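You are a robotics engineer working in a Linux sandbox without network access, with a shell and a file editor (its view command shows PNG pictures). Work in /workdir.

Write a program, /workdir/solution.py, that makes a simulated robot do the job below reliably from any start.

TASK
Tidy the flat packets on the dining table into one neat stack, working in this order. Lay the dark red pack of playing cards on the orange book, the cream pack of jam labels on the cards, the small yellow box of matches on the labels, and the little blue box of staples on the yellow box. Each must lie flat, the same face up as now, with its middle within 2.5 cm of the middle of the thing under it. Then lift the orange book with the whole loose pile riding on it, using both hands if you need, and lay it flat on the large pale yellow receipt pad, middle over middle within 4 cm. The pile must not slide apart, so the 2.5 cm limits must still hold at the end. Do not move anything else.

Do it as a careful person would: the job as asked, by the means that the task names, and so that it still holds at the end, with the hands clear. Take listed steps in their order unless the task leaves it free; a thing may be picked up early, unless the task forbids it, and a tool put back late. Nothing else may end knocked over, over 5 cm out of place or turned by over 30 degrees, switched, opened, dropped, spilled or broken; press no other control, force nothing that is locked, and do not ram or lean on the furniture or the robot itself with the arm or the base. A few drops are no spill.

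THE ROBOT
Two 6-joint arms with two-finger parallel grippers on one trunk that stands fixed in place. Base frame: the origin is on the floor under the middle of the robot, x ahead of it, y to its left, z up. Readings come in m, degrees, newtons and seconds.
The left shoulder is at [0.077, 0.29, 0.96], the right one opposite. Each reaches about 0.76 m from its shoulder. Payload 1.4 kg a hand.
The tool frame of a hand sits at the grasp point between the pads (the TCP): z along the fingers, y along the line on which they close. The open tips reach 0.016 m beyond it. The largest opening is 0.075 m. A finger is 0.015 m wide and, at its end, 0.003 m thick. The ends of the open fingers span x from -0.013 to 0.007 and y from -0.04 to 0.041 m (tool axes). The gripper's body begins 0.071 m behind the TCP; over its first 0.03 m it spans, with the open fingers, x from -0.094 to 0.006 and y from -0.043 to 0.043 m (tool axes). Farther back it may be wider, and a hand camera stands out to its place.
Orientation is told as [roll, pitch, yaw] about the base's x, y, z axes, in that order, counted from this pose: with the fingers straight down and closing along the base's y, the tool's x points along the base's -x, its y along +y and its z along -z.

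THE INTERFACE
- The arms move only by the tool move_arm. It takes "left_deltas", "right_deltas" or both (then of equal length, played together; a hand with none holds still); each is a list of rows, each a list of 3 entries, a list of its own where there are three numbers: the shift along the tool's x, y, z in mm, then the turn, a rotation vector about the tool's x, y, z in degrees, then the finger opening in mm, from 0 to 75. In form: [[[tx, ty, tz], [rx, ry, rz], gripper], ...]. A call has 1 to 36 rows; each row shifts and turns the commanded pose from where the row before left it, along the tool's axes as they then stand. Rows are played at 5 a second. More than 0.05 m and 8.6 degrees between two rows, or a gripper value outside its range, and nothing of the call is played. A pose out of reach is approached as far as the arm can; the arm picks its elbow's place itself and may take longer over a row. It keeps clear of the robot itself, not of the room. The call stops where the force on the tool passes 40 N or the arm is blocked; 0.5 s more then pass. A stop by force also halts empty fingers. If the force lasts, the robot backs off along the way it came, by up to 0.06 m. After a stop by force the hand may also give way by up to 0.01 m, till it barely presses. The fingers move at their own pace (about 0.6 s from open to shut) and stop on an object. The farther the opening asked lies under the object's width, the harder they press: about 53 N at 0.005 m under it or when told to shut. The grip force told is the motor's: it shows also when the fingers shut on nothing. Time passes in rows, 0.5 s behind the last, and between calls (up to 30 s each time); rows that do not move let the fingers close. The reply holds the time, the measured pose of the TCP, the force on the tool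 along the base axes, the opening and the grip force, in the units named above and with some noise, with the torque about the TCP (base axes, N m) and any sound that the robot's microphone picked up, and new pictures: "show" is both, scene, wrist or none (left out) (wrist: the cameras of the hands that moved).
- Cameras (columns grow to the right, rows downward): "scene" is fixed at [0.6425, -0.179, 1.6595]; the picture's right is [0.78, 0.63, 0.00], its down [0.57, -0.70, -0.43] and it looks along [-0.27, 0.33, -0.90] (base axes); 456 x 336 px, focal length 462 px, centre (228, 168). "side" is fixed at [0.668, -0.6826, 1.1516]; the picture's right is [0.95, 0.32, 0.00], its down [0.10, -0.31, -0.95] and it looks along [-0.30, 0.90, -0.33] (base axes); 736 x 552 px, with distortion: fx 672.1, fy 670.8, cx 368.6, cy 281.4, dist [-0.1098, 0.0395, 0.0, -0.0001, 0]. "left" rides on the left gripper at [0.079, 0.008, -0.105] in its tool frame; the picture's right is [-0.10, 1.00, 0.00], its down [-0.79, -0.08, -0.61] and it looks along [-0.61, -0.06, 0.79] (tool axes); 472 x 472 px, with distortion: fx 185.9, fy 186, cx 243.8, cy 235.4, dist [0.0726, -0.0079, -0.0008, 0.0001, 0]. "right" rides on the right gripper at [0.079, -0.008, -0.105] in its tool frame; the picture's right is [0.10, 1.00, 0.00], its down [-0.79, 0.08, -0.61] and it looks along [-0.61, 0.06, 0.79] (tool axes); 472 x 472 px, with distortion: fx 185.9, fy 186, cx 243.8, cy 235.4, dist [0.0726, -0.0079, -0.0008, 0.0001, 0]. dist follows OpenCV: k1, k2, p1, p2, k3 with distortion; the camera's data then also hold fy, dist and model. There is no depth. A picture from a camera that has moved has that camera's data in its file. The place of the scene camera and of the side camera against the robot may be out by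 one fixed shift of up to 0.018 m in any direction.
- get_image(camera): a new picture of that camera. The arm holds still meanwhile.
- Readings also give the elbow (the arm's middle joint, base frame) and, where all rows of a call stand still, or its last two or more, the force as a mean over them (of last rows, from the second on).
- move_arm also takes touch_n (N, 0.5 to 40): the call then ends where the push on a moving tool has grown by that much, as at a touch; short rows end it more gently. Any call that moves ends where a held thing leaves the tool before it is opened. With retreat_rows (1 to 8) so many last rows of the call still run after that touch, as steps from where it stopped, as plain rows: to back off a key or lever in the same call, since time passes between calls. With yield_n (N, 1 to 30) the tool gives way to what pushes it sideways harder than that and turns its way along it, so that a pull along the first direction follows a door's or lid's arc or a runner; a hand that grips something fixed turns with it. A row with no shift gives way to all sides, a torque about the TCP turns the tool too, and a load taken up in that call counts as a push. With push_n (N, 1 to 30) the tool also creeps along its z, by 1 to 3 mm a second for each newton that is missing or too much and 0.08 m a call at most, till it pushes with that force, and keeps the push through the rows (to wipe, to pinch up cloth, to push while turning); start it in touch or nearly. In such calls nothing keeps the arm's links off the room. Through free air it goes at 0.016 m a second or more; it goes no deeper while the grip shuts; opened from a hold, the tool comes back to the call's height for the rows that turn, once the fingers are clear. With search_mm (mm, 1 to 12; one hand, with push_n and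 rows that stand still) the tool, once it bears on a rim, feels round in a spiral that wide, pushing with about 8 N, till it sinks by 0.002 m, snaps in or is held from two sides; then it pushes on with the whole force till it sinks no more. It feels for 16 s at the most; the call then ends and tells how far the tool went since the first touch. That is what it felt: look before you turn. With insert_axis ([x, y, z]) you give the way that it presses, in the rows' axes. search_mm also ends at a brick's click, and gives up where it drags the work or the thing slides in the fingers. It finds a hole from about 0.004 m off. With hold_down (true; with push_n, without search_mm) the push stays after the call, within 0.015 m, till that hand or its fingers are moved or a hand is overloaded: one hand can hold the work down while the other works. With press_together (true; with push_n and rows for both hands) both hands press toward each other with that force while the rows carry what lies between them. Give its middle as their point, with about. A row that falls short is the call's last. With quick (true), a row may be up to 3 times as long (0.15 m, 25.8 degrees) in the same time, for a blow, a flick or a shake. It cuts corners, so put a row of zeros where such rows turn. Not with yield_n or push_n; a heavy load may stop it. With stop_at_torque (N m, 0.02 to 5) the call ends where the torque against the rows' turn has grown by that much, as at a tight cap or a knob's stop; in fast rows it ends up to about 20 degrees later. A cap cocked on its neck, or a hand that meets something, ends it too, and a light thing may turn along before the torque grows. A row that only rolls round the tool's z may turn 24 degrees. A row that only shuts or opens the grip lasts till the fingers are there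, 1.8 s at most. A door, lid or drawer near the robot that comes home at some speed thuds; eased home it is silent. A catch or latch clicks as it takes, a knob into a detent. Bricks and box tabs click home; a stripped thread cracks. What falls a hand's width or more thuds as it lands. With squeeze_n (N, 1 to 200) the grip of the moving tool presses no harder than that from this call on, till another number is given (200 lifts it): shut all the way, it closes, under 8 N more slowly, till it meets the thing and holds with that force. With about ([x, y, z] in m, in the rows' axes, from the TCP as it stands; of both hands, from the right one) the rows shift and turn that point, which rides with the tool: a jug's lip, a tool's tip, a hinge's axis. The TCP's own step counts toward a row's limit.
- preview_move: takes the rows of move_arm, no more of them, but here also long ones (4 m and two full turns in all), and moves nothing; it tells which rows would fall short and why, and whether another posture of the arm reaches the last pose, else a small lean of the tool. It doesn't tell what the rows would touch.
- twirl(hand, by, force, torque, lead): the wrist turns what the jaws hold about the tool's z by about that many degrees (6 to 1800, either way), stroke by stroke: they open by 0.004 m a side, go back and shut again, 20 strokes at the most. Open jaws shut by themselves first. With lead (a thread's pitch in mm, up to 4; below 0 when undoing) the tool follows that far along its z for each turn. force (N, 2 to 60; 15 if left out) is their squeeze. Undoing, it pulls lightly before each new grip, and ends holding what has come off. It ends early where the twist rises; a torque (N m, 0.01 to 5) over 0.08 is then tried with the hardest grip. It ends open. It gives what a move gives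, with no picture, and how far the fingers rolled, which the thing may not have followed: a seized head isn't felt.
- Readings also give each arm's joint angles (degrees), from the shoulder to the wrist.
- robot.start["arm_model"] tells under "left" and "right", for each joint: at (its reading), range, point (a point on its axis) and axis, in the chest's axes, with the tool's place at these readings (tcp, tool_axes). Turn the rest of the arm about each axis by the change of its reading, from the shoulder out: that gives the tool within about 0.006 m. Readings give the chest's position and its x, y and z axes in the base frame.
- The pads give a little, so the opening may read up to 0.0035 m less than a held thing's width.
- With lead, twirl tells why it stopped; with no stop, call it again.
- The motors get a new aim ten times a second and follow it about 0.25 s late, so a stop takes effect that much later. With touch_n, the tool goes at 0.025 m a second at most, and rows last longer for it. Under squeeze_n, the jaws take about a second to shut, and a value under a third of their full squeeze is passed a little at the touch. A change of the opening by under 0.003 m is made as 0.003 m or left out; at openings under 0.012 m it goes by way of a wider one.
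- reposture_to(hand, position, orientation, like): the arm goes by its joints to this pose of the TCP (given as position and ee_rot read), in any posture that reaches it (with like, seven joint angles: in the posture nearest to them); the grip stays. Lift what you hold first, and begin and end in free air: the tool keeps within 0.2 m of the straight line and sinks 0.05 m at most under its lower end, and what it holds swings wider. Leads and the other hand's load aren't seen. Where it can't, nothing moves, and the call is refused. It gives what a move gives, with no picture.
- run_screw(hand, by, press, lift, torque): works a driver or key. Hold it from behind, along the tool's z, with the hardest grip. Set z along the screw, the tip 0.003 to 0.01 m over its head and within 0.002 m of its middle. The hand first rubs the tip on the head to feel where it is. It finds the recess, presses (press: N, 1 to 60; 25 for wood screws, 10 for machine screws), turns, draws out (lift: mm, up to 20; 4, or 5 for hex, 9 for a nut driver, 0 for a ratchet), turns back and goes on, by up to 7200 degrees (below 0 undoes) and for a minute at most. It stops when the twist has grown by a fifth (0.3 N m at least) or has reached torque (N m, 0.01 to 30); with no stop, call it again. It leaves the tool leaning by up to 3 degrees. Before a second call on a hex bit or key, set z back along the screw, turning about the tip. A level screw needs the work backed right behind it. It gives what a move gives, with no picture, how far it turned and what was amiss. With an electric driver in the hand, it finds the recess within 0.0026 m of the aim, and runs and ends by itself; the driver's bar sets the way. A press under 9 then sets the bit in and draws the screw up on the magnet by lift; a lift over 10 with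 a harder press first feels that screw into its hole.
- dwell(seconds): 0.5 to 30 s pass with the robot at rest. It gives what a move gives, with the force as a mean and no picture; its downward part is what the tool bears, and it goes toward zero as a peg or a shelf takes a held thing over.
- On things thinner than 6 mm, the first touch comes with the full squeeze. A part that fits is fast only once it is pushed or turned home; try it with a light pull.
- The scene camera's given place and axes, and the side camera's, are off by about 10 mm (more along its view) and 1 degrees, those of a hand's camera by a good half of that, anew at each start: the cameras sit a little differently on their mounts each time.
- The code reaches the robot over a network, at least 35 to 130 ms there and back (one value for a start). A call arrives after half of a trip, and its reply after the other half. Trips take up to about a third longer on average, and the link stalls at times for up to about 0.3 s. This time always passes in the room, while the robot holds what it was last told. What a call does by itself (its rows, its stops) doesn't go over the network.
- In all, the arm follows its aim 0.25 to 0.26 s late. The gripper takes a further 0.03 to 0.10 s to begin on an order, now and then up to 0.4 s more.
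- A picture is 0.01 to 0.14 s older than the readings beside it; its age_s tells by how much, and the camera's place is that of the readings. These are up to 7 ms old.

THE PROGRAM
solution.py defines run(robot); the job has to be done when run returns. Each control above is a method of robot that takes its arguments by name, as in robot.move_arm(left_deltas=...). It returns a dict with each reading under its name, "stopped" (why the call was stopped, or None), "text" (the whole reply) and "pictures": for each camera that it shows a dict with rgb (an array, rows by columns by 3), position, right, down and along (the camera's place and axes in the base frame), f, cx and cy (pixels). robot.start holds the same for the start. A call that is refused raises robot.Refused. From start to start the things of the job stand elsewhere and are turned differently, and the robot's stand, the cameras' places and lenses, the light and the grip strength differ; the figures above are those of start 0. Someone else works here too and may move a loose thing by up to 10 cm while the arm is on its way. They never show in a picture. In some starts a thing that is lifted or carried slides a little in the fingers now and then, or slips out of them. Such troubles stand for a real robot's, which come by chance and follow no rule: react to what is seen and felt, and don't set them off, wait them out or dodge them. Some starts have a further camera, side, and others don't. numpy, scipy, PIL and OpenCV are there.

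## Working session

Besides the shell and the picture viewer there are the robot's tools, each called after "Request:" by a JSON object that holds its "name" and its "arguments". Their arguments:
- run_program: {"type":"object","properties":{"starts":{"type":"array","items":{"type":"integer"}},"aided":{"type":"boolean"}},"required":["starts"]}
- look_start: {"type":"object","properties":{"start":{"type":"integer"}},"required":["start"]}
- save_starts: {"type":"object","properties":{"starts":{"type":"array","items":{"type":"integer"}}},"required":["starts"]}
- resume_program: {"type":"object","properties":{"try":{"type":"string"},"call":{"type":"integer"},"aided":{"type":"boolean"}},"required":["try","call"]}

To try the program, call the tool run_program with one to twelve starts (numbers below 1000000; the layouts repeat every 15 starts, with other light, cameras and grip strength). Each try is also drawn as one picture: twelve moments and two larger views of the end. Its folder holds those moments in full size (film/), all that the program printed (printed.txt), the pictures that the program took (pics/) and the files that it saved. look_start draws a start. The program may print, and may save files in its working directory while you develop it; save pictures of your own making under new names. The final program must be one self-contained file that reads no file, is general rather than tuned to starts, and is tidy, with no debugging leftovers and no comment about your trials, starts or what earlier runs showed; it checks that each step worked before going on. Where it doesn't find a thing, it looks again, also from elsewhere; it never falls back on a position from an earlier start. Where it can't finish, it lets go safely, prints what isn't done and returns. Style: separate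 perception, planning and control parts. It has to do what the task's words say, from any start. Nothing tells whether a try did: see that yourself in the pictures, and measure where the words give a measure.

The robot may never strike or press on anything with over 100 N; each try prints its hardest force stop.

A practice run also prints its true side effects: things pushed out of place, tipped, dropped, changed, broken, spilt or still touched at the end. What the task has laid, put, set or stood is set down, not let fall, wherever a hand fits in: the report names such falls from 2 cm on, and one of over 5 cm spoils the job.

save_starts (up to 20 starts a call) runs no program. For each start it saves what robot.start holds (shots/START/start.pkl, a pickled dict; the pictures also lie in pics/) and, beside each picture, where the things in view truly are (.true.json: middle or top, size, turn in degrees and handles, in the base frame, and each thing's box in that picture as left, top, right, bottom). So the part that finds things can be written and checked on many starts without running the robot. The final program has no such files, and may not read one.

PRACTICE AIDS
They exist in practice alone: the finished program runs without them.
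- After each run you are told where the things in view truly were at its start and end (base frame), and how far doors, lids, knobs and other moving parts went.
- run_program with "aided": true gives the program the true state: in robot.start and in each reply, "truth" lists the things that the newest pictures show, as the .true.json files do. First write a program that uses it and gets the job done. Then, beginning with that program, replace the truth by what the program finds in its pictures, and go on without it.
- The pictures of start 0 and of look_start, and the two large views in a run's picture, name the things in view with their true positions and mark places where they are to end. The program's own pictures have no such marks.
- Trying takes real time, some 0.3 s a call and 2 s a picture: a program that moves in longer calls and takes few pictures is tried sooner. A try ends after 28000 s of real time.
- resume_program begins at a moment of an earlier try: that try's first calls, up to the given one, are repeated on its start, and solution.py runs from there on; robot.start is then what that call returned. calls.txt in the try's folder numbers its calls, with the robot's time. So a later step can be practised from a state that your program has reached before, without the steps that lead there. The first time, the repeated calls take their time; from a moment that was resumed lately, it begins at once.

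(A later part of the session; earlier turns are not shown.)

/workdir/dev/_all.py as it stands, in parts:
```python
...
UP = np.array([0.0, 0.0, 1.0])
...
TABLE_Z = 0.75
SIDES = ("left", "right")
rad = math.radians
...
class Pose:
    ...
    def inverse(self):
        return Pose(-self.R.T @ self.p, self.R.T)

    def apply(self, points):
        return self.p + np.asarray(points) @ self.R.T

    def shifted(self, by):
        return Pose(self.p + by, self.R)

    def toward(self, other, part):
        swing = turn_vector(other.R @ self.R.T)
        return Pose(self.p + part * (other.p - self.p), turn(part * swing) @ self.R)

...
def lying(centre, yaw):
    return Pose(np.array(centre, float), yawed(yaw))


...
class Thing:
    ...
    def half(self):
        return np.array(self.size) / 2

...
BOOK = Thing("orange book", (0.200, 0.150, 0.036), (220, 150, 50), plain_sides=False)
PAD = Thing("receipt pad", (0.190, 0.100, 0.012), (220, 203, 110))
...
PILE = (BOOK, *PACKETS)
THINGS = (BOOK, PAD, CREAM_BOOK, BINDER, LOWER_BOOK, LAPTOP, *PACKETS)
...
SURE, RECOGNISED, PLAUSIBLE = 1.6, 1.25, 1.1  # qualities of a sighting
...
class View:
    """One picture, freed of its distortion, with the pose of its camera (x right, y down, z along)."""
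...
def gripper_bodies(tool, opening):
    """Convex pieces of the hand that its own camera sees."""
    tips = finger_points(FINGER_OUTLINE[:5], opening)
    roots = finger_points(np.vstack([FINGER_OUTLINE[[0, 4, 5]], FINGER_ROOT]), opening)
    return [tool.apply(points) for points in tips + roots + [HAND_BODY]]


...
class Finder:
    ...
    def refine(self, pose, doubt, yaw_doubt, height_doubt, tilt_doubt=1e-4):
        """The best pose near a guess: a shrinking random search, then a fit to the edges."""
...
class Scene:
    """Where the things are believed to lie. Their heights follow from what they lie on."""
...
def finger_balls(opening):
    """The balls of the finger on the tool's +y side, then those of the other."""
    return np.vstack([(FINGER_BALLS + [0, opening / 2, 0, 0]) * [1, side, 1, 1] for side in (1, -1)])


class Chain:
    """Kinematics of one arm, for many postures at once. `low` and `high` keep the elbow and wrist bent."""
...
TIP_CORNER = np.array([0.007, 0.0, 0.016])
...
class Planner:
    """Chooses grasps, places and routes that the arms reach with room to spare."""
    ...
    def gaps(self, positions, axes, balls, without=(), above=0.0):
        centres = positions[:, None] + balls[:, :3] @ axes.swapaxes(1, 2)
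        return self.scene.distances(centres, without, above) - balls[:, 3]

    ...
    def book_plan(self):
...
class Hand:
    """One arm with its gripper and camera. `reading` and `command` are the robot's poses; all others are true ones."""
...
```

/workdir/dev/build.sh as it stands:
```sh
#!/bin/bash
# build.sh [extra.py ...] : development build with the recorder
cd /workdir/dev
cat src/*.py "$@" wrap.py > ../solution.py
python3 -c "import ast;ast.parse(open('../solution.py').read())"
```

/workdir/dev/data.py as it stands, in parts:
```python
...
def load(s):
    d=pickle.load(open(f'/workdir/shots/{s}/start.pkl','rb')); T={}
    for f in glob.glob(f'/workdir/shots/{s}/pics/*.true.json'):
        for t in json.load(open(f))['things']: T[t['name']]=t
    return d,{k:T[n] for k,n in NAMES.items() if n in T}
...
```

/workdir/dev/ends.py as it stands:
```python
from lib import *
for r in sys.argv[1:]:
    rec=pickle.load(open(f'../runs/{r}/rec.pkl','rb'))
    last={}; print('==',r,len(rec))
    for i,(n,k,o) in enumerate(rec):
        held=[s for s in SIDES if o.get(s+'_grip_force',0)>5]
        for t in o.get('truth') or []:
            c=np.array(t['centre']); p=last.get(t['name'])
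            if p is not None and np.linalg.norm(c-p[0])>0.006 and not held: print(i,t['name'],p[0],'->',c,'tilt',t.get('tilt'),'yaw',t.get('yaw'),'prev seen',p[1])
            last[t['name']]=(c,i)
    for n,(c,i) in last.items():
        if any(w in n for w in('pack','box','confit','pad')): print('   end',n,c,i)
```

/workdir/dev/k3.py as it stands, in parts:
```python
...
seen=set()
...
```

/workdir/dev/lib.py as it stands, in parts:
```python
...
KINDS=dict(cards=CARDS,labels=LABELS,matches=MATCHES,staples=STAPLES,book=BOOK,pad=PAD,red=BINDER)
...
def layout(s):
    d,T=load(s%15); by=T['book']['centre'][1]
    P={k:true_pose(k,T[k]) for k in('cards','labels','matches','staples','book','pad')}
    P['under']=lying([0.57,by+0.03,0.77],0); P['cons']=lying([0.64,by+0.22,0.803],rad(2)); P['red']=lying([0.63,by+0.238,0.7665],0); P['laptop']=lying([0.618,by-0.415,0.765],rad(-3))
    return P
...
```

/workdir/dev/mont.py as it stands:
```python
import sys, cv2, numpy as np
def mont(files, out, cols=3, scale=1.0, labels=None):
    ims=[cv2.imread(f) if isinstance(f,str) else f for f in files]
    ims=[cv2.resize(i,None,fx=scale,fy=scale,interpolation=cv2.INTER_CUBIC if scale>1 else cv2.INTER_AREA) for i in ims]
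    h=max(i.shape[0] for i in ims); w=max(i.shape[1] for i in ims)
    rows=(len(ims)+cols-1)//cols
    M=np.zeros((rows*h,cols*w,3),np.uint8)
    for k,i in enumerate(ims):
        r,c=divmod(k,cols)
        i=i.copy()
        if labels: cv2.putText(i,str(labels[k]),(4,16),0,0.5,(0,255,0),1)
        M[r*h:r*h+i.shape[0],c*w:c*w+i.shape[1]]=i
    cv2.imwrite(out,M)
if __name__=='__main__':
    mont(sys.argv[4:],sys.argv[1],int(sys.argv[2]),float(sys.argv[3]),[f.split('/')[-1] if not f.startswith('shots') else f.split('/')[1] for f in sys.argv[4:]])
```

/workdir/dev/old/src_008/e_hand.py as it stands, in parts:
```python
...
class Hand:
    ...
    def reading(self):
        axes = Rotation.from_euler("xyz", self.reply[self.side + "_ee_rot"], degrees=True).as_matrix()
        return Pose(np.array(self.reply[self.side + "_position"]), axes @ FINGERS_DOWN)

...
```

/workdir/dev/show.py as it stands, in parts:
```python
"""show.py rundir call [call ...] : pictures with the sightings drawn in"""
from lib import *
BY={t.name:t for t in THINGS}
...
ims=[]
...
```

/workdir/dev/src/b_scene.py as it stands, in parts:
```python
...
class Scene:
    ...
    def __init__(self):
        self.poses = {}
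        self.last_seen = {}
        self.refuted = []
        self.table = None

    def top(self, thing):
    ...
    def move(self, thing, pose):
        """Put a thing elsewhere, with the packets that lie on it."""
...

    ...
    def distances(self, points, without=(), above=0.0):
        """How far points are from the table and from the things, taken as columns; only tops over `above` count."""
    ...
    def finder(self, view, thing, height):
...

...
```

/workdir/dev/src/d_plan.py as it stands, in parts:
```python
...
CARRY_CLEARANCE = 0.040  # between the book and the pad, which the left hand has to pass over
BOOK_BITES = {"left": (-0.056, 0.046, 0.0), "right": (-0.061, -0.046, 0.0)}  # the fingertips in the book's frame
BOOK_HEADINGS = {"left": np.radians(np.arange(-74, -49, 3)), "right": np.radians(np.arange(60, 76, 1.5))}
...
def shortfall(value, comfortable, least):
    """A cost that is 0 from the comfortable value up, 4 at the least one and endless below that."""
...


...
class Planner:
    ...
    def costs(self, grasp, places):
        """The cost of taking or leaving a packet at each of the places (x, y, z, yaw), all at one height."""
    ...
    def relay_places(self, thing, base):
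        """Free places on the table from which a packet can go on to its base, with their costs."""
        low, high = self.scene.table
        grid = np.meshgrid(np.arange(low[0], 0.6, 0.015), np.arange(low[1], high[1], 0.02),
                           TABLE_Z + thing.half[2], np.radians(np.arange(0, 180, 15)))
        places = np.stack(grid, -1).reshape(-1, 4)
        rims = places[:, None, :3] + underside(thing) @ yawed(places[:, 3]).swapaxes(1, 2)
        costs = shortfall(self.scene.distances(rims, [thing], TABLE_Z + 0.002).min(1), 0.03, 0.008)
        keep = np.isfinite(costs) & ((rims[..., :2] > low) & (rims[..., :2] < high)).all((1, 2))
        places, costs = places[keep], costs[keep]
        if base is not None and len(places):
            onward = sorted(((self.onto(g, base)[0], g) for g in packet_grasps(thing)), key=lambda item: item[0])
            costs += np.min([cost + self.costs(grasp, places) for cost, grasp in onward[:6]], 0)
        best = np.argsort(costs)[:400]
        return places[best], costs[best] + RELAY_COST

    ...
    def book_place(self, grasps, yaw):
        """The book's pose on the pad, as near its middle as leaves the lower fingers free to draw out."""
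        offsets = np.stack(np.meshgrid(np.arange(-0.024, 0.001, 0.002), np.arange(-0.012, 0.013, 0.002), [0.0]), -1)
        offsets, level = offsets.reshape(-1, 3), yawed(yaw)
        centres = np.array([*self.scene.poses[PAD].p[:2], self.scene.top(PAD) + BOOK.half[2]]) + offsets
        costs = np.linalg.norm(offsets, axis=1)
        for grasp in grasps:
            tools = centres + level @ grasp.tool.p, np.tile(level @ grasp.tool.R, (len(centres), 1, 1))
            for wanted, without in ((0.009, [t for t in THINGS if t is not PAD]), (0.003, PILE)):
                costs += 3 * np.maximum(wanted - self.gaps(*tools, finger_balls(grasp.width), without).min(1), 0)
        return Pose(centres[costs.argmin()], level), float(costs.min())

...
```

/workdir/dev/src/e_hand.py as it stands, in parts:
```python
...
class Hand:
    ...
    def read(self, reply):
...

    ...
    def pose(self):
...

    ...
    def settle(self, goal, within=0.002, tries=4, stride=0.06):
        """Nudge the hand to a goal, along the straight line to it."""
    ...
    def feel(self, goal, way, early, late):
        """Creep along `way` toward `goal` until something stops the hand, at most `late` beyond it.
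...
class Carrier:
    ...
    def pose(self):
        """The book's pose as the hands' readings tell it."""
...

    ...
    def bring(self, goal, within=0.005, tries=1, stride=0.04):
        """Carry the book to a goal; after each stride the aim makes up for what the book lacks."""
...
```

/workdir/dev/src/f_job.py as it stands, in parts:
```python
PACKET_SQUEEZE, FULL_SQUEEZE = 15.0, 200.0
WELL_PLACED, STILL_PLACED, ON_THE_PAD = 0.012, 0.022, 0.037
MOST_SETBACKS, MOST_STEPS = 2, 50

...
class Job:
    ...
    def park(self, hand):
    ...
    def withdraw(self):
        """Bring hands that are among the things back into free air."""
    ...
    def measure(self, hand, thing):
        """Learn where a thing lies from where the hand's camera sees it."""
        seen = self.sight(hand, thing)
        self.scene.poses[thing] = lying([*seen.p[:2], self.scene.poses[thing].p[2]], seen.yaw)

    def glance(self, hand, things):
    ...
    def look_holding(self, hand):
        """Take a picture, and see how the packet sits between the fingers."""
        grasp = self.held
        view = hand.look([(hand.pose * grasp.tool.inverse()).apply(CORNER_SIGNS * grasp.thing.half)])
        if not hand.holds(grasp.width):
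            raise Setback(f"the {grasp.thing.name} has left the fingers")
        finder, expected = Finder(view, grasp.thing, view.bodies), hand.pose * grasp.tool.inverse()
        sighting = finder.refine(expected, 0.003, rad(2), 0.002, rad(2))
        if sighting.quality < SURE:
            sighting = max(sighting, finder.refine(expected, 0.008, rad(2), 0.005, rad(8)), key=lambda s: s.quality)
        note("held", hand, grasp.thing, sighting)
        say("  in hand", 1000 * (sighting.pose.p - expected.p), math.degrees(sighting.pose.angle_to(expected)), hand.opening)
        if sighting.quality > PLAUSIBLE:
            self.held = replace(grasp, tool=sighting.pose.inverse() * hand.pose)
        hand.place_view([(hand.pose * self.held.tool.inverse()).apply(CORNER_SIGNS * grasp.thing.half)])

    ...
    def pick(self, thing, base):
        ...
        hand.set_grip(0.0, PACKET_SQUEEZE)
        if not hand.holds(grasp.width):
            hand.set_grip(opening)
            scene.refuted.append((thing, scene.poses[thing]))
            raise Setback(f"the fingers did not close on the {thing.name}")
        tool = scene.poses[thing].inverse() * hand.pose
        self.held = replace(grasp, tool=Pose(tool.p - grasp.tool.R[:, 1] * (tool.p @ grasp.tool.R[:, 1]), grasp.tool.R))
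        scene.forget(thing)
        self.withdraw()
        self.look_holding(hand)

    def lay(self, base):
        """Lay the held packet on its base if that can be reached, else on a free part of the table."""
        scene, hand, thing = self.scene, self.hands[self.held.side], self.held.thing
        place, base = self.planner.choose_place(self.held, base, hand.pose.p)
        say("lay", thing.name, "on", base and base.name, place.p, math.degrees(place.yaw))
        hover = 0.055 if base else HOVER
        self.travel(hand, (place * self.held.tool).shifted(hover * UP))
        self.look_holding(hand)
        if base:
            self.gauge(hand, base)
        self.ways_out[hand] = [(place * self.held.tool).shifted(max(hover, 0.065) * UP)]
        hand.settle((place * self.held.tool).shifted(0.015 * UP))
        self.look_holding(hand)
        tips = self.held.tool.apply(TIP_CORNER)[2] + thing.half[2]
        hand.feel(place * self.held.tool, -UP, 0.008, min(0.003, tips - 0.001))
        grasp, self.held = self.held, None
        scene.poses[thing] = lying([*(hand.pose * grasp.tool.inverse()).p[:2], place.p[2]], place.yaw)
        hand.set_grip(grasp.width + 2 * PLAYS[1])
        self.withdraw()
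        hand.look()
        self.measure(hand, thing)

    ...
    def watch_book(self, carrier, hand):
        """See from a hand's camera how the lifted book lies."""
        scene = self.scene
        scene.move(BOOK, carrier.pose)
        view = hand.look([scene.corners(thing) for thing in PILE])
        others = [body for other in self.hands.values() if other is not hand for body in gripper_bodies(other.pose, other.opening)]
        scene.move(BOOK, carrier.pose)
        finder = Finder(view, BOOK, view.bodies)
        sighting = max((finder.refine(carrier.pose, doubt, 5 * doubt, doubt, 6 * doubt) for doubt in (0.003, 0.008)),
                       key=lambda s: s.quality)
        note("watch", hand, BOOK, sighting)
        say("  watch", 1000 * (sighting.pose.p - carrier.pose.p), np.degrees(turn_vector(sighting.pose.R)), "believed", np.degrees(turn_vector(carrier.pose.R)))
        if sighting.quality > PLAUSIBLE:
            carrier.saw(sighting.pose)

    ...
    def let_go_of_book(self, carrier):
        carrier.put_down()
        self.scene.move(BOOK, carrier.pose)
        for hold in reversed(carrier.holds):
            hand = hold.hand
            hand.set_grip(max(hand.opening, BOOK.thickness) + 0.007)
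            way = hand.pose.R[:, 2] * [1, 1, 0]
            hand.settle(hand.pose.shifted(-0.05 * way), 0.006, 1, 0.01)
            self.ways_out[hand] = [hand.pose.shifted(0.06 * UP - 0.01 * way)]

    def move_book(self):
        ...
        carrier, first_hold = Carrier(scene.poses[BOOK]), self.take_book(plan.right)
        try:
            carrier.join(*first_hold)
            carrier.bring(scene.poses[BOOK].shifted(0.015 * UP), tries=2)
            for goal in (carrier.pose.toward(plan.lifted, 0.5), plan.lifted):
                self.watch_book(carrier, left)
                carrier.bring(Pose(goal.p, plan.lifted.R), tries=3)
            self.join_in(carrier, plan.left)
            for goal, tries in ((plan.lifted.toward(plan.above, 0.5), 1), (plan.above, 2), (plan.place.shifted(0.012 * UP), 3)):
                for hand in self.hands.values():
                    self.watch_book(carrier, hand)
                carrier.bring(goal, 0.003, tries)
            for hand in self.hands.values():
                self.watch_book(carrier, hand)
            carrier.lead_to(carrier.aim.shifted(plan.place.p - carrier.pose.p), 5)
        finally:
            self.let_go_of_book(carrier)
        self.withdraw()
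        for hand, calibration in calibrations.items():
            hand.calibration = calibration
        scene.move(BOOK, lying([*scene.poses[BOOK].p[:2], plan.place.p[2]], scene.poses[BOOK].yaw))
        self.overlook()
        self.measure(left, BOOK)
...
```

```bash
cd /workdir/dev; ls -la ../runs/009_start0 ../runs/008_start0 ../runs/008_start3; cat ../runs/009_start0/printed.txt | tail -30 | cut -c1-220; OMP_NUM_THREADS=1 python3 ends.py 010_start0; cat data.py; python3 -c "
import json;print(json.dumps(json.load(open('../shots/3/pics/000_scene.true.json'))) [:3000])"
```

```text
../runs/008_start0:
total 123824
drwxr-xr-x  4 agent agent      4096 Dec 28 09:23 .
drwxr-xr-x 22 agent agent      4096 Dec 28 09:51 ..
-rw-r--r--  1 agent agent     14248 Jan  1  1970 calls.txt
drwxr-xr-x  2 agent agent      4096 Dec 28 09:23 film
-rw-r--r--  1 agent agent   1494996 Jan  1  1970 film.png
drwxr-xr-x  2 agent agent     20480 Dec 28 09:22 pics
-rw-r--r--  1 agent agent      8547 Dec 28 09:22 printed.txt
-rw-r--r--  1 agent agent 125164414 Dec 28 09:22 rec.pkl
-rw-r--r--  1 agent agent     72425 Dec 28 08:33 solution.py

../runs/008_start3:
total 57816
drwxr-xr-x  4 agent agent     4096 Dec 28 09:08 .
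drwxr-xr-x 22 agent agent     4096 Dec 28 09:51 ..
-rw-r--r--  1 agent agent     9678 Jan  1  1970 calls.txt
drwxr-xr-x  2 agent agent     4096 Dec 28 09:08 film
-rw-r--r--  1 agent agent  1626465 Jan  1  1970 film.png
drwxr-xr-x  2 agent agent     4096 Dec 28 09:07 pics
-rw-r--r--  1 agent agent    20746 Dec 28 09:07 printed.txt
-rw-r--r--  1 agent agent 57441431 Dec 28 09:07 rec.pkl
-rw-r--r--  1 agent agent    72425 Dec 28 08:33 solution.py

../runs/009_start0:
total 1568
drwxr-xr-x  4 agent agent    4096 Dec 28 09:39 .
drwxr-xr-x 22 agent agent    4096 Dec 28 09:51 ..
-rw-r--r--  1 agent agent    4855 Jan  1  1970 calls.txt
drwxr-xr-x  2 agent agent    4096 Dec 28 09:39 film
-rw-r--r--  1 agent agent 1570461 Jan  1  1970 film.png
drwxr-xr-x  2 agent agent    4096 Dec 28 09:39 pics
-rw-r--r--  1 agent agent    2668 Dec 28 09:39 printed.txt
-rw-r--r--  1 agent agent    1278 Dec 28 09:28 solution.py
['arm_model', 'chest axes', 'chest position', "left joints allow a turn about the tool's z of", 'left_ee_rot', 'left_elbow', 'left_ft_force', 'left_grip_force', 'left_joint angles', 'left_mean force', 'left_moment', 'lef
start 324.4 [0.5209, -0.1097, 0.8912] [92.6, 3.6, -11.8] F [-2.3, -0.1, -7.1] op 0.0359 53.5 None ([0.575, -0.041, 0.886], [0.573, -0.049, 0.956])
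dwell 328.9 [0.521, -0.1098, 0.8911] [92.6, 3.6, -11.8] F [-2.7, 0.0, -7.1] op 0.0359 53.0 None 
dwell 333.5 [0.5211, -0.1099, 0.8909] [92.6, 3.6, -11.8] F [-2.2, 0.3, -7.1] op 0.0359 52.8 None 
dwell 338.1 [0.5211, -0.1099, 0.8908] [92.6, 3.6, -11.8] F [-3.7, 0.4, -6.4] op 0.0359 52.6 None 
[0, 0, 0.03] 340.2 [0.5174, -0.1101, 0.9077] [92.4, 4.6, -12.0] F [5.0, -0.9, -14.0] op 0.0359 53.0 None ([0.572, -0.041, 0.901], [0.571, -0.05, 0.97])
[0.005, 0.03, 0.012] 342.4 [0.5238, -0.0835, 0.9133] [91.4, 6.3, -13.8] F [1.8, 0.4, -12.5] op 0.0359 52.7 None 
[0.005, 0.03, 0.012] 344.5 [0.5274, -0.0542, 0.9162] [89.9, 7.7, -14.8] F [-0.9, -0.3, -13.0] op 0.0359 53.2 None 
[0.005, 0.03, 0.012] 345.9 [0.5322, -0.0346, 0.9895] [95.6, -5.9, -14.3] F [1.8, -0.1, -1.1] op 0.0 40.7 stopped in row 5 (right hand): the held thing left the tool; the commanded pose is now the measured one 
[0.005, 0.03, 0.012] 348.1 [0.5359, -0.007, 0.9993] [95.4, -5.5, -14.1] F [-6.7, -2.1, 0.7] op 0.0 40.8 None 
[0.005, 0.03, 0.012] 350.3 [0.5402, 0.0225, 1.0166] [95.8, -6.0, -14.2] F [-4.6, -0.7, 0.6] op 0.0 40.4 None 
[0, 0, 0] 351.0 [0.5402, 0.0226, 1.0166] [95.8, -6.0, -14.2] F [-3.4, -0.8, 0.8] op 0.0 40.6 None ([0.59, 0.0, 0.808], [0.802, 0.366, 0.757])
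[-0.005, -0.03, -0.008] 353.2 [0.5384, -0.0021, 1.0021] [95.3, -5.7, -14.4] F [4.4, 1.1, -1.2] op 0.0 41.2 None 
[-0.005, -0.03, -0.008] 355.4 [0.5335, -0.0319, 0.9907] [95.2, -5.4, -14.4] F [4.7, 1.5, -2.1] op 0.0 41.2 None 
[-0.005, -0.03, -0.008] 357.5 [0.5271, -0.0631, 0.9827] [95.3, -5.4, -14.4] F [4.5, 0.8, -1.1] op 0.0 40.8 None 
[0.005, 0.03, 0.008] 358.9 [0.5289, -0.0373, 0.9875] [95.2, -4.8, -14.1] F [-4.9, -1.8, -0.8] op 0.0 41.0 None 
[0.005, 0.03, 0.008] 360.2 [0.5342, -0.0081, 1.0008] [95.4, -5.4, -14.2] F [-4.6, -1.9, -0.2] op 0.0 41.0 None 
[0.005, 0.03, 0.008] 361.6 [0.5398, 0.0218, 1.0187] [95.9, -6.3, -14.2] F [-3.2, -1.9, 0.2] op 0.0 41.0 None 
[0, 0, 0] 362.4 [0.5398, 0.0218, 1.0187] [95.9, -6.3, -14.2] F [-4.5, -2.1, 1.1] op 0.0 40.6 None ([0.59, 0.0, 0.808], [0.802, 0.366, 0.757])
== 010_start0 327
99 pack of jam labels [ 0.564 -0.041  0.854] -> [ 0.566 -0.04   0.846] tilt 0 yaw -180.0 prev seen 98
179 box of staples [ 0.566 -0.043  0.888] -> [ 0.566 -0.043  0.877] tilt 0 yaw -18.0 prev seen 178
270 box of matches [0.608 0.182 0.906] -> [0.604 0.174 0.905] tilt 0 yaw 178.0 prev seen 269
270 box of staples [0.608 0.181 0.924] -> [0.604 0.171 0.923] tilt 0 yaw -21.0 prev seen 269
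   end pack of playing cards [0.605 0.18  0.879] 325
   end confitures cookery book [0.608 0.184 0.853] 325
   end pack of jam labels [0.604 0.179 0.891] 325
   end box of matches [0.605 0.174 0.905] 325
   end box of staples [0.61  0.172 0.923] 325
   end pad of rent receipts [0.639 0.18  0.829] 325
import pickle, json, glob, numpy as np
NAMES={'cards':'pack of playing cards','labels':'pack of jam labels','matches':'box of matches','staples':'box of staples','book':'confitures cookery book','pad':'pad of rent receipts','under':'pains cookery book','cons':'conserves cookery book','red':'red display book','laptop':'black laptop'}
def load(s):
    d=pickle.load(open(f'/workdir/shots/{s}/start.pkl','rb')); T={}
    for f in glob.glob(f'/workdir/shots/{s}/pics/*.true.json'):
        for t in json.load(open(f))['things']: T[t['name']]=t
    return d,{k:T[n] for k,n in NAMES.items() if n in T}
def proj(pic,P):
    P=np.asarray(P,float)-pic['position']
    x=P@pic['right'];y=P@pic['down'];z=P@pic['along']
    x=x/z;y=y/z
    if 'dist' in pic:
        k1,k2,p1,p2,k3=pic['dist'];r2=x*x+y*y;g=1+k1*r2+k2*r2*r2+k3*r2**3
        x,y=x*g+2*p1*x*y+p2*(r2+2*x*x),y*g+p1*(r2+2*y*y)+2*p2*x*y
    return np.stack([pic['f']*x+pic['cx'],pic.get('fy',pic['f'])*y+pic['cy']],-1)
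{"time_s": 0.0, "things": [{"name": "pack of playing cards", "centre": [0.377, 0.278, 0.758], "size": [0.06, 0.09, 0.016], "yaw": 180.0, "tilt": 0, "foot_top_z": [0.75, 0.766], "box": [186, 226, 224, 268]}, {"name": "confitures cookery book", "centre": [0.57, -0.09, 0.808], "size": [0.036, 0.15, 0.2], "yaw": 90.0, "tilt": 90, "foot_top_z": [0.79, 0.826], "box": [164, 42, 260, 130]}, {"name": "pack of jam labels", "centre": [0.489, -0.244, 0.754], "size": [0.08, 0.06, 0.008], "yaw": -153.0, "tilt": 0, "foot_top_z": [0.75, 0.758], "box": [252, 50, 281, 73]}, {"name": "box of matches", "centre": [0.406, 0.09, 0.76], "size": [0.07, 0.05, 0.02], "yaw": -87.0, "tilt": 0, "foot_top_z": [0.75, 0.77], "box": [218, 162, 246, 194]}, {"name": "box of staples", "centre": [0.413, -0.019, 0.757], "size": [0.06, 0.035, 0.015], "yaw": -58.0, "tilt": 0, "foot_top_z": [0.75, 0.765], "box": [243, 131, 257, 154]}, {"name": "pad of rent receipts", "centre": [0.64, 0.13, 0.829], "size": [0.1, 0.19, 0.012], "yaw": 180.0, "tilt": 0, "foot_top_z": [0.823, 0.835], "box": [105, 100, 180, 184]}, {"name": "pains cookery book", "centre": [0.57, -0.06, 0.77], "size": [0.04, 0.15, 0.2], "yaw": 90.0, "tilt": 90, "foot_top_z": [0.75, 0.79], "box": [161, 93, 254, 143]}]}
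```

```bash
cd /workdir/dev; cat > c8.py <<'E'
from lib import *
rec=pickle.load(open(f'../runs/008_start0/rec.pkl','rb'))
prev=None
for i,(n,k,o) in enumerate(rec):
    T={t['name']:t for t in o.get('truth') or []}
    b=T.get('confitures cookery book')
    if b and (prev is None or np.linalg.norm(np.array(b['centre'])-prev)>0.003):
        prev=np.array(b['centre']); print(i,o.get('time_s'),b['centre'],b.get('tilt'),b.get('yaw'),o['right_opening'],o['right_position'],o.get('stopped'),[ (n[-7:],T[n]['centre'],T[n].get('tilt')) for n in T if 'pack' in n or 'box' in n] if i>300 else '')
E
OMP_NUM_THREADS=1 python3 c8.py | cut -c1-330
```

```text
0 0.0 [0.57, -0.04, 0.808] 90 90.0 0.0751 [0.3035, -0.1379, 0.9673] None 
209 311.9 [0.571, -0.039, 0.813] 87 -180.0 0.0362 [0.5128, -0.1043, 0.8234] None 
210 312.9 [0.571, -0.039, 0.817] 85 -172.0 0.0359 [0.514, -0.1048, 0.8297] None 
211 313.6 [0.572, -0.039, 0.82] 84 -175.0 0.0359 [0.514, -0.1048, 0.8334] None 
214 315.9 [0.569, -0.039, 0.817] 85 -165.0 0.0359 [0.5126, -0.1056, 0.8301] None 
217 319.2 [0.567, -0.039, 0.83] 84 177.0 0.0359 [0.5113, -0.1065, 0.8435] None 
218 321.0 [0.56, -0.039, 0.875] 87 148.0 0.0359 [0.5092, -0.1103, 0.8835] None 
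219 322.0 [0.567, -0.04, 0.885] 89 116.0 0.0359 [0.5151, -0.1103, 0.89] None 
220 322.8 [0.572, -0.04, 0.886] 89 117.0 0.0359 [0.5191, -0.11, 0.891] None 
221 323.6 [0.575, -0.041, 0.886] 89 113.0 0.0359 [0.5211, -0.1098, 0.8914] None 
223 326.1 [0.584, -0.021, 0.873] 87 151.0 0.0359 [0.5274, -0.0854, 0.8819] None 
224 327.4 [0.59, 0.006, 0.859] 85 176.0 0.0359 [0.5301, -0.0558, 0.8733] None 
225 329.1 [0.595, 0.033, 0.866] 85 -174.0 0.0359 [0.5348, -0.0289, 0.8812] None 
226 330.4 [0.603, 0.07, 0.881] 88 -103.0 0.0397 [0.5409, -0.0012, 0.9059] None 
230 334.5 [0.597, 0.075, 0.897] 89 -101.0 0.0394 [0.5381, -0.0019, 0.9128] None 
231 335.5 [0.597, 0.075, 0.893] 90 -90.0 0.0394 [0.5405, -0.0038, 0.9082] None 
233 337.0 [0.6, 0.072, 0.895] 90 -93.0 0.0394 [0.5428, -0.006, 0.909] None 
234 337.8 [0.603, 0.072, 0.895] 90 -94.0 0.0394 [0.5443, -0.0059, 0.9102] None 
236 339.3 [0.601, 0.071, 0.891] 90 -96.0 0.0394 [0.5424, -0.0055, 0.9063] None 
239 342.3 [0.6, 0.071, 0.881] 89 -101.0 0.0394 [0.5418, -0.0068, 0.8969] None 
240 343.3 [0.597, 0.071, 0.873] 89 -105.0 0.0392 [0.5397, -0.0072, 0.8882] None 
244 347.2 [0.607, 0.088, 0.873] 88 -144.0 0.0386 [0.5458, 0.0133, 0.8836] None 
245 348.6 [0.611, 0.122, 0.864] 87 161.0 0.0386 [0.5506, 0.0461, 0.8753] None 
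247 351.0 [0.622, 0.146, 0.864] 86 174.0 0.0386 [0.5615, 0.071, 0.8773] None 
248 352.4 [0.632, 0.174, 0.871] 88 -158.0 0.0386 [0.5715, 0.0992, 0.8852] None 
250 354.8 [0.649, 0.178, 0.874] 91 -45.0 0.0386 [0.592, 0.1004, 0.8945] None 
251 356.8 [0.667, 0.171, 0.871] 95 -28.0 0.0386 [0.6068, 0.0981, 0.8767] None 
252 358.2 [0.671, 0.17, 0.868] 93 -46.0 0.0383 [0.611, 0.098, 0.8736] None 
254 361.0 [0.675, 0.166, 0.869] 94 -26.0 0.0378 [0.6149, 0.0954, 0.8698] None 
256 363.9 [0.675, 0.151, 0.862] 91 20.0 0.0378 [0.6061, 0.0813, 0.8657] None 
257 365.2 [0.67, 0.151, 0.862] 90 83.0 0.0378 [0.6007, 0.0839, 0.8653] None 
258 366.6 [0.663, 0.152, 0.862] 90 86.0 0.0375 [0.5935, 0.0847, 0.865] None 
263 374.2 [0.665, 0.15, 0.861] 84 174.0 0.0427 [0.5974, 0.0797, 0.8718] None 
```

```bash
cd /workdir/dev; cat > bite.py <<'E'
from lib import *
rec=pickle.load(open(f'../runs/{sys.argv[1]}/rec.pkl','rb'))
class R: start=rec[0][2]
H={s:Hand(R,s) for s in SIDES}
for s in SIDES: print(s,'mount',H[s].mount.p,'given',(H[s].reading.inverse()*View(R.start['pictures'][s]).camera).p)
for _,k,_ in rec:
    for n in k.get('notes',[]):
        if n[3]==BOOK.name and n[0]=='watch':
            tool=Pose(n[4],n[5]).inverse()*Pose(n[6],n[7])*H[n[2]].mount.inverse()
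            print(n[1],n[2],'tip corner in book',tool.apply(TIP_CORNER),'heading',round(math.degrees(math.atan2(tool.R[1,2],tool.R[0,2])),1),'q',round(n[8],2))
E
OMP_NUM_THREADS=1 python3 bite.py 010_start0; OMP_NUM_THREADS=1 python3 show.py 010_start0 249 250
```

```text
left mount [ 0.079  0.008 -0.106] given [ 0.079  0.008 -0.105]
right mount [ 0.088 -0.011 -0.111] given [ 0.08  -0.009 -0.104]
220 left tip corner in book [-0.034  0.101  0.081] heading -59.7 q 1.26
223 left tip corner in book [-0.043  0.108  0.037] heading -62.1 q 1.48
226 left tip corner in book [-0.05   0.106 -0.002] heading -58.8 q 1.5
228 left tip corner in book [-0.056  0.089 -0.002] heading -58.4 q 1.61
235 left tip corner in book [-0.052  0.043 -0.001] heading -57.7 q 1.6
236 right tip corner in book [-0.064 -0.046 -0.   ] heading 71.8 q 1.45
240 left tip corner in book [-0.052  0.04  -0.   ] heading -58.5 q 1.58
241 right tip corner in book [-0.064 -0.043  0.   ] heading 71.0 q 1.53
245 left tip corner in book [-0.052  0.039 -0.   ] heading -58.4 q 1.47
246 right tip corner in book [-0.063 -0.046  0.   ] heading 71.9 q 1.41
249 left tip corner in book [-0.053  0.037 -0.   ] heading -57.6 q 1.48
250 right tip corner in book [-0.063 -0.048  0.   ] heading 72.7 q 1.41
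```

View /workdir/dev/m.png

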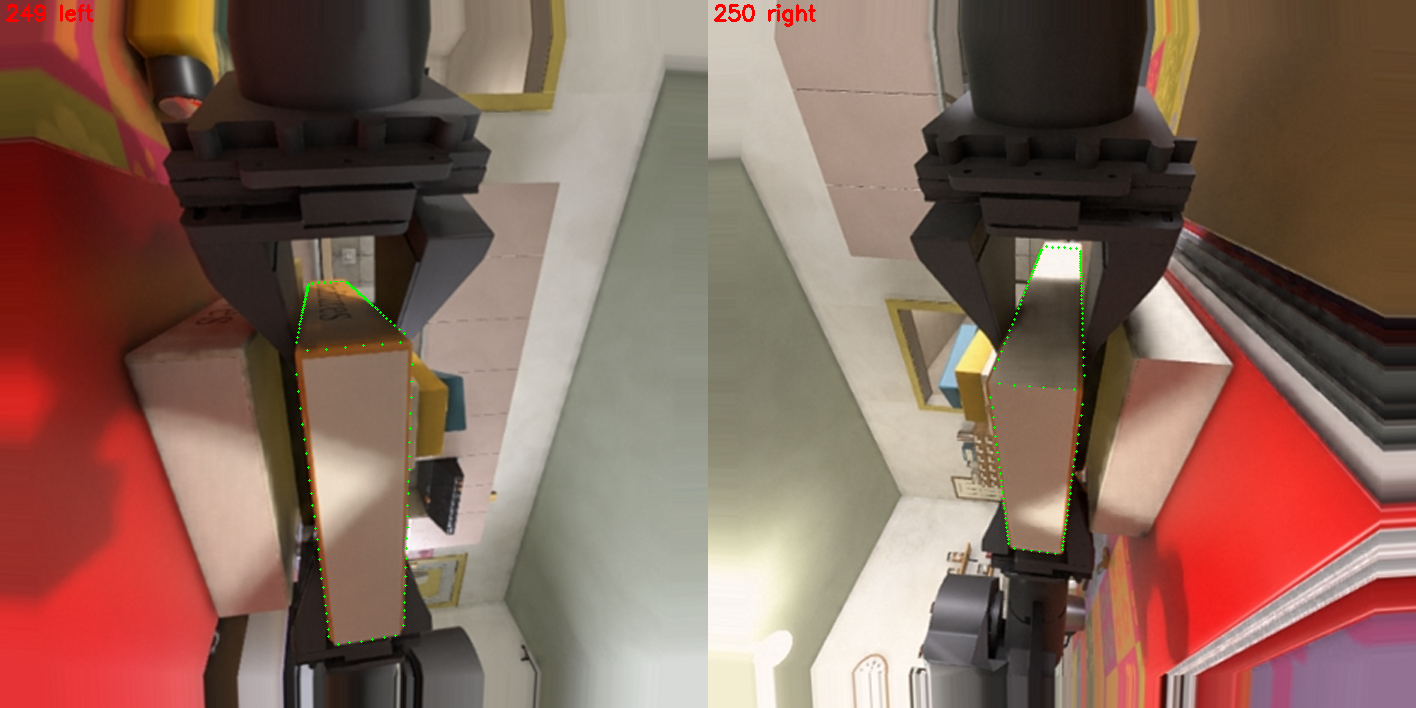

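```bash
cd /workdir/dev; cp -r src old/src_010; python3 - <<'E'
import re
def sub(path, a, b, count=1):
    s=open(path).read()
    assert s.count(a)>=1, (path,a)
    open(path,'w').write(s.replace(a,b,count))
J='src/f_job.py'; P='src/d_plan.py'; H='src/e_hand.py'
sub(P,'"left": (-0.056, 0.046, 0.0)','"left": (-0.066, 0.049, 0.0)')
sub(P,'''        costs = shortfall(self.scene.distances(rims, [thing], TABLE_Z + 0.002).min(1), 0.03, 0.008)
''','''        costs = shortfall(self.scene.distances(rims, [thing], TABLE_Z + 0.002).min(1), 0.03, 0.008)
        for taken in self.scene.blocked:
            costs[np.linalg.norm(places[:, :2] - taken[:2], axis=1) < 0.08] = np.inf
''')
sub('src/b_scene.py','''        self.refuted = []
''','''        self.refuted = []
        self.blocked = []
''')
sub(J,'WELL_PLACED, STILL_PLACED, ON_THE_PAD = 0.012, 0.022, 0.037','WELL_PLACED, STILL_PLACED, ON_THE_PAD = 0.015, 0.020, 0.036')
sub(J,'MOST_SETBACKS, MOST_STEPS = 2, 50','MOST_SETBACKS, MOST_STEPS = 3, 50')
sub(J,'''        self.scene.poses[thing] = lying([*seen.p[:2], self.scene.poses[thing].p[2]], seen.yaw)
''','''        self.scene.move(thing, lying([*seen.p[:2], self.scene.poses[thing].p[2]], seen.yaw))
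''')
sub(J,'''        sighting = finder.refine(expected, 0.003, rad(2), 0.002, rad(2))
        if sighting.quality < SURE:
            sighting = max(sighting, finder.refine(expected, 0.008, rad(2), 0.005, rad(8)), key=lambda s: s.quality)
''','''
        def merit(sighting):
            return sighting.quality - 15 * np.linalg.norm(sighting.pose.p - expected.p)

        sighting = finder.refine(expected, 0.003, rad(2), 0.002, rad(2))
        if merit(sighting) < SURE:
            sighting = max(sighting, finder.refine(expected, 0.008, rad(2), 0.005, rad(8)), key=merit)
''')
sub(J,'''        if sighting.quality > PLAUSIBLE:
            self.held =''','''        if merit(sighting) > RECOGNISED:
            self.held =''')
sub(J,'''        self.withdraw()
        self.look_holding(hand)

''','''        self.withdraw()

''')
sub(J,'''        hand.feel(place * self.held.tool, -UP, 0.008, min(0.003, tips - 0.001))
''','''        scene.blocked.append(place.p)
        hand.feel(place * self.held.tool, -UP, 0.008, min(0.003, tips - 0.001))
        scene.blocked.pop()
''')
sub(J,'''        others = [body for other in self.hands.values() if other is not hand for body in gripper_bodies(other.pose, other.opening)]
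''','')
sub(J,'''            way = hand.pose.R[:, 2] * [1, 1, 0]
            hand.settle(hand.pose.shifted(-0.05 * way), 0.006, 1, 0.01)
            self.ways_out[hand] = [hand.pose.shifted(0.06 * UP - 0.01 * way)]
''','''            way, bite = hand.pose.R[:, 2] * [1, 1, 0], BOOK.half[1] - abs(hold.tool.apply(TIP_CORNER)[1])
            clear = hand.pose.shifted(-way * (max(bite, 0.02) + 0.03) / abs(hold.tool.R[1, 2]))
            hand.settle(clear, 0.006, 3, 0.012)
            self.ways_out[hand] = [clear.shifted(0.06 * UP - 0.005 * way)]
''')
sub(J,'''            for goal, tries in ((plan.lifted.toward(plan.above, 0.5), 1), (plan.above, 2), (plan.place.shifted(0.012 * UP), 3)):
                for hand in self.hands.values():
                    self.watch_book(carrier, hand)
                carrier.bring(goal, 0.003, tries)
            for hand in self.hands.values():
                self.watch_book(carrier, hand)
''','''            for goal, tries in ((plan.above, 1), (plan.place.shifted(0.010 * UP), 3)):
                for hand in self.hands.values():
                    self.watch_book(carrier, hand)
                carrier.bring(goal, 0.003, tries)
''')
sub(J,'''        self.withdraw()
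        for hand in self.hands.values():
            self.park(hand)
''','''        self.withdraw()
        for hand in self.hands.values():
            self.park(hand)
''')
E
cat k3.py; OMP_NUM_THREADS=1 python3 k3.py 2>&1 | tail; ./build.sh
```

```text
from lib import *
rec=pickle.load(open('../runs/008_start0/rec.pkl','rb')); st=rec[0][2]
C={s:Chain(st,s) for s in SIDES}
seen=set()
for L in range(15):
    P=layout(L); by=P['book'].p[1]
    if round(by,2) in seen: continue
    seen.add(round(by,2))
    sc=Scene(); sc.poses={KINDS[k]:p for k,p in P.items()}
    t=time.time(); Planner(sc,C).book_plan(); print(time.time()-t)
book plan rooms -1.158 5.929 headings [75.0, -62.0] yaw 0.0 offset [-0.024 -0.008  0.024]
0.4435896873474121
book plan rooms 0.477 3.94 headings [75.0, -71.0] yaw 0.0 offset [-0.024 -0.01   0.024]
0.3553164005279541
book plan rooms 0.351 0.762 headings [72.0, -71.0] yaw 0.0 offset [-0.022 -0.008  0.024]
0.4214136600494385
```

```bash
cd /workdir/dev; cat > k4.py <<'E'
from lib import *
rec=pickle.load(open('../runs/010_start0/rec.pkl','rb')); st=rec[0][2]
C={s:Chain(st,s) for s in SIDES}
P=layout(0); sc=Scene(); sc.poses={KINDS[k]:p for k,p in P.items()}
pl=Planner(sc,C); plan=pl.book_plan()
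for dy in (-0.008,0,0.004):
  for dx in np.arange(-0.028,-0.009,0.004):
    c=np.array([*P['pad'].p[:2],0.853])+[dx,dy,0]; out=[]
    for g in (plan.right,plan.left):
        t=Pose(c,np.eye(3))*g.tool
        for w in ([x for x in THINGS if x is not PAD],PILE):
            out.append(pl.gaps(t.p[None],t.R[None],finger_balls(g.width),w).min())
    print(round(dx,3),dy,(1000*np.array(out)).round(1))
E
OMP_NUM_THREADS=1 python3 k4.py
```

```text
book plan rooms -1.158 5.929 headings [75.0, -62.0] yaw 0.0 offset [-0.024 -0.008  0.024]
-0.028 -0.008 [11.6  3.6 25.4  2. ]
-0.024 -0.008 [ 8.   3.7 21.9  2. ]
-0.02 -0.008 [ 4.6  3.8 18.4  2. ]
-0.016 -0.008 [ 1.7  1.7 14.6  2. ]
-0.012 -0.008 [-1.5 -1.5 10.6  2. ]
-0.028 0 [ 9.7  2.  27.1  3.9]
-0.024 0 [ 6.2  2.  23.1  3.8]
-0.02 0 [ 2.2  2.  19.2  3.7]
-0.016 0 [-1.8 -1.8 15.3  3.7]
-0.012 0 [-5.8 -5.8 11.5  3.6]
-0.028 0.004 [ 6.6 -0.7 27.9  5.1]
-0.024 0.004 [ 4.1 -0.6 23.9  5. ]
-0.02 0.004 [ 2.2 -0.5 19.9  5. ]
-0.016 0.004 [-1.8 -1.8 15.9  5. ]
-0.012 0.004 [-5.8 -5.8 11.9  5. ]
```

```bash
cd /workdir/dev; sed -i 's/np.arange(-0.024, 0.001, 0.002), np.arange(-0.012, 0.013, 0.002)/np.arange(-0.022, 0.001, 0.002), np.arange(-0.006, 0.007, 0.002)/' src/d_plan.py; OMP_NUM_THREADS=1 python3 k3.py; ./build.sh
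```

```text
book plan rooms -1.158 5.929 headings [75.0, -62.0] yaw 0.0 offset [-0.022 -0.006  0.024]
0.32741808891296387
book plan rooms 0.477 3.94 headings [75.0, -68.0] yaw 0.0 offset [-0.022 -0.006  0.024]
0.24687838554382324
book plan rooms 0.351 0.762 headings [72.0, -71.0] yaw 0.0 offset [-0.022 -0.006  0.024]
0.28502440452575684
```

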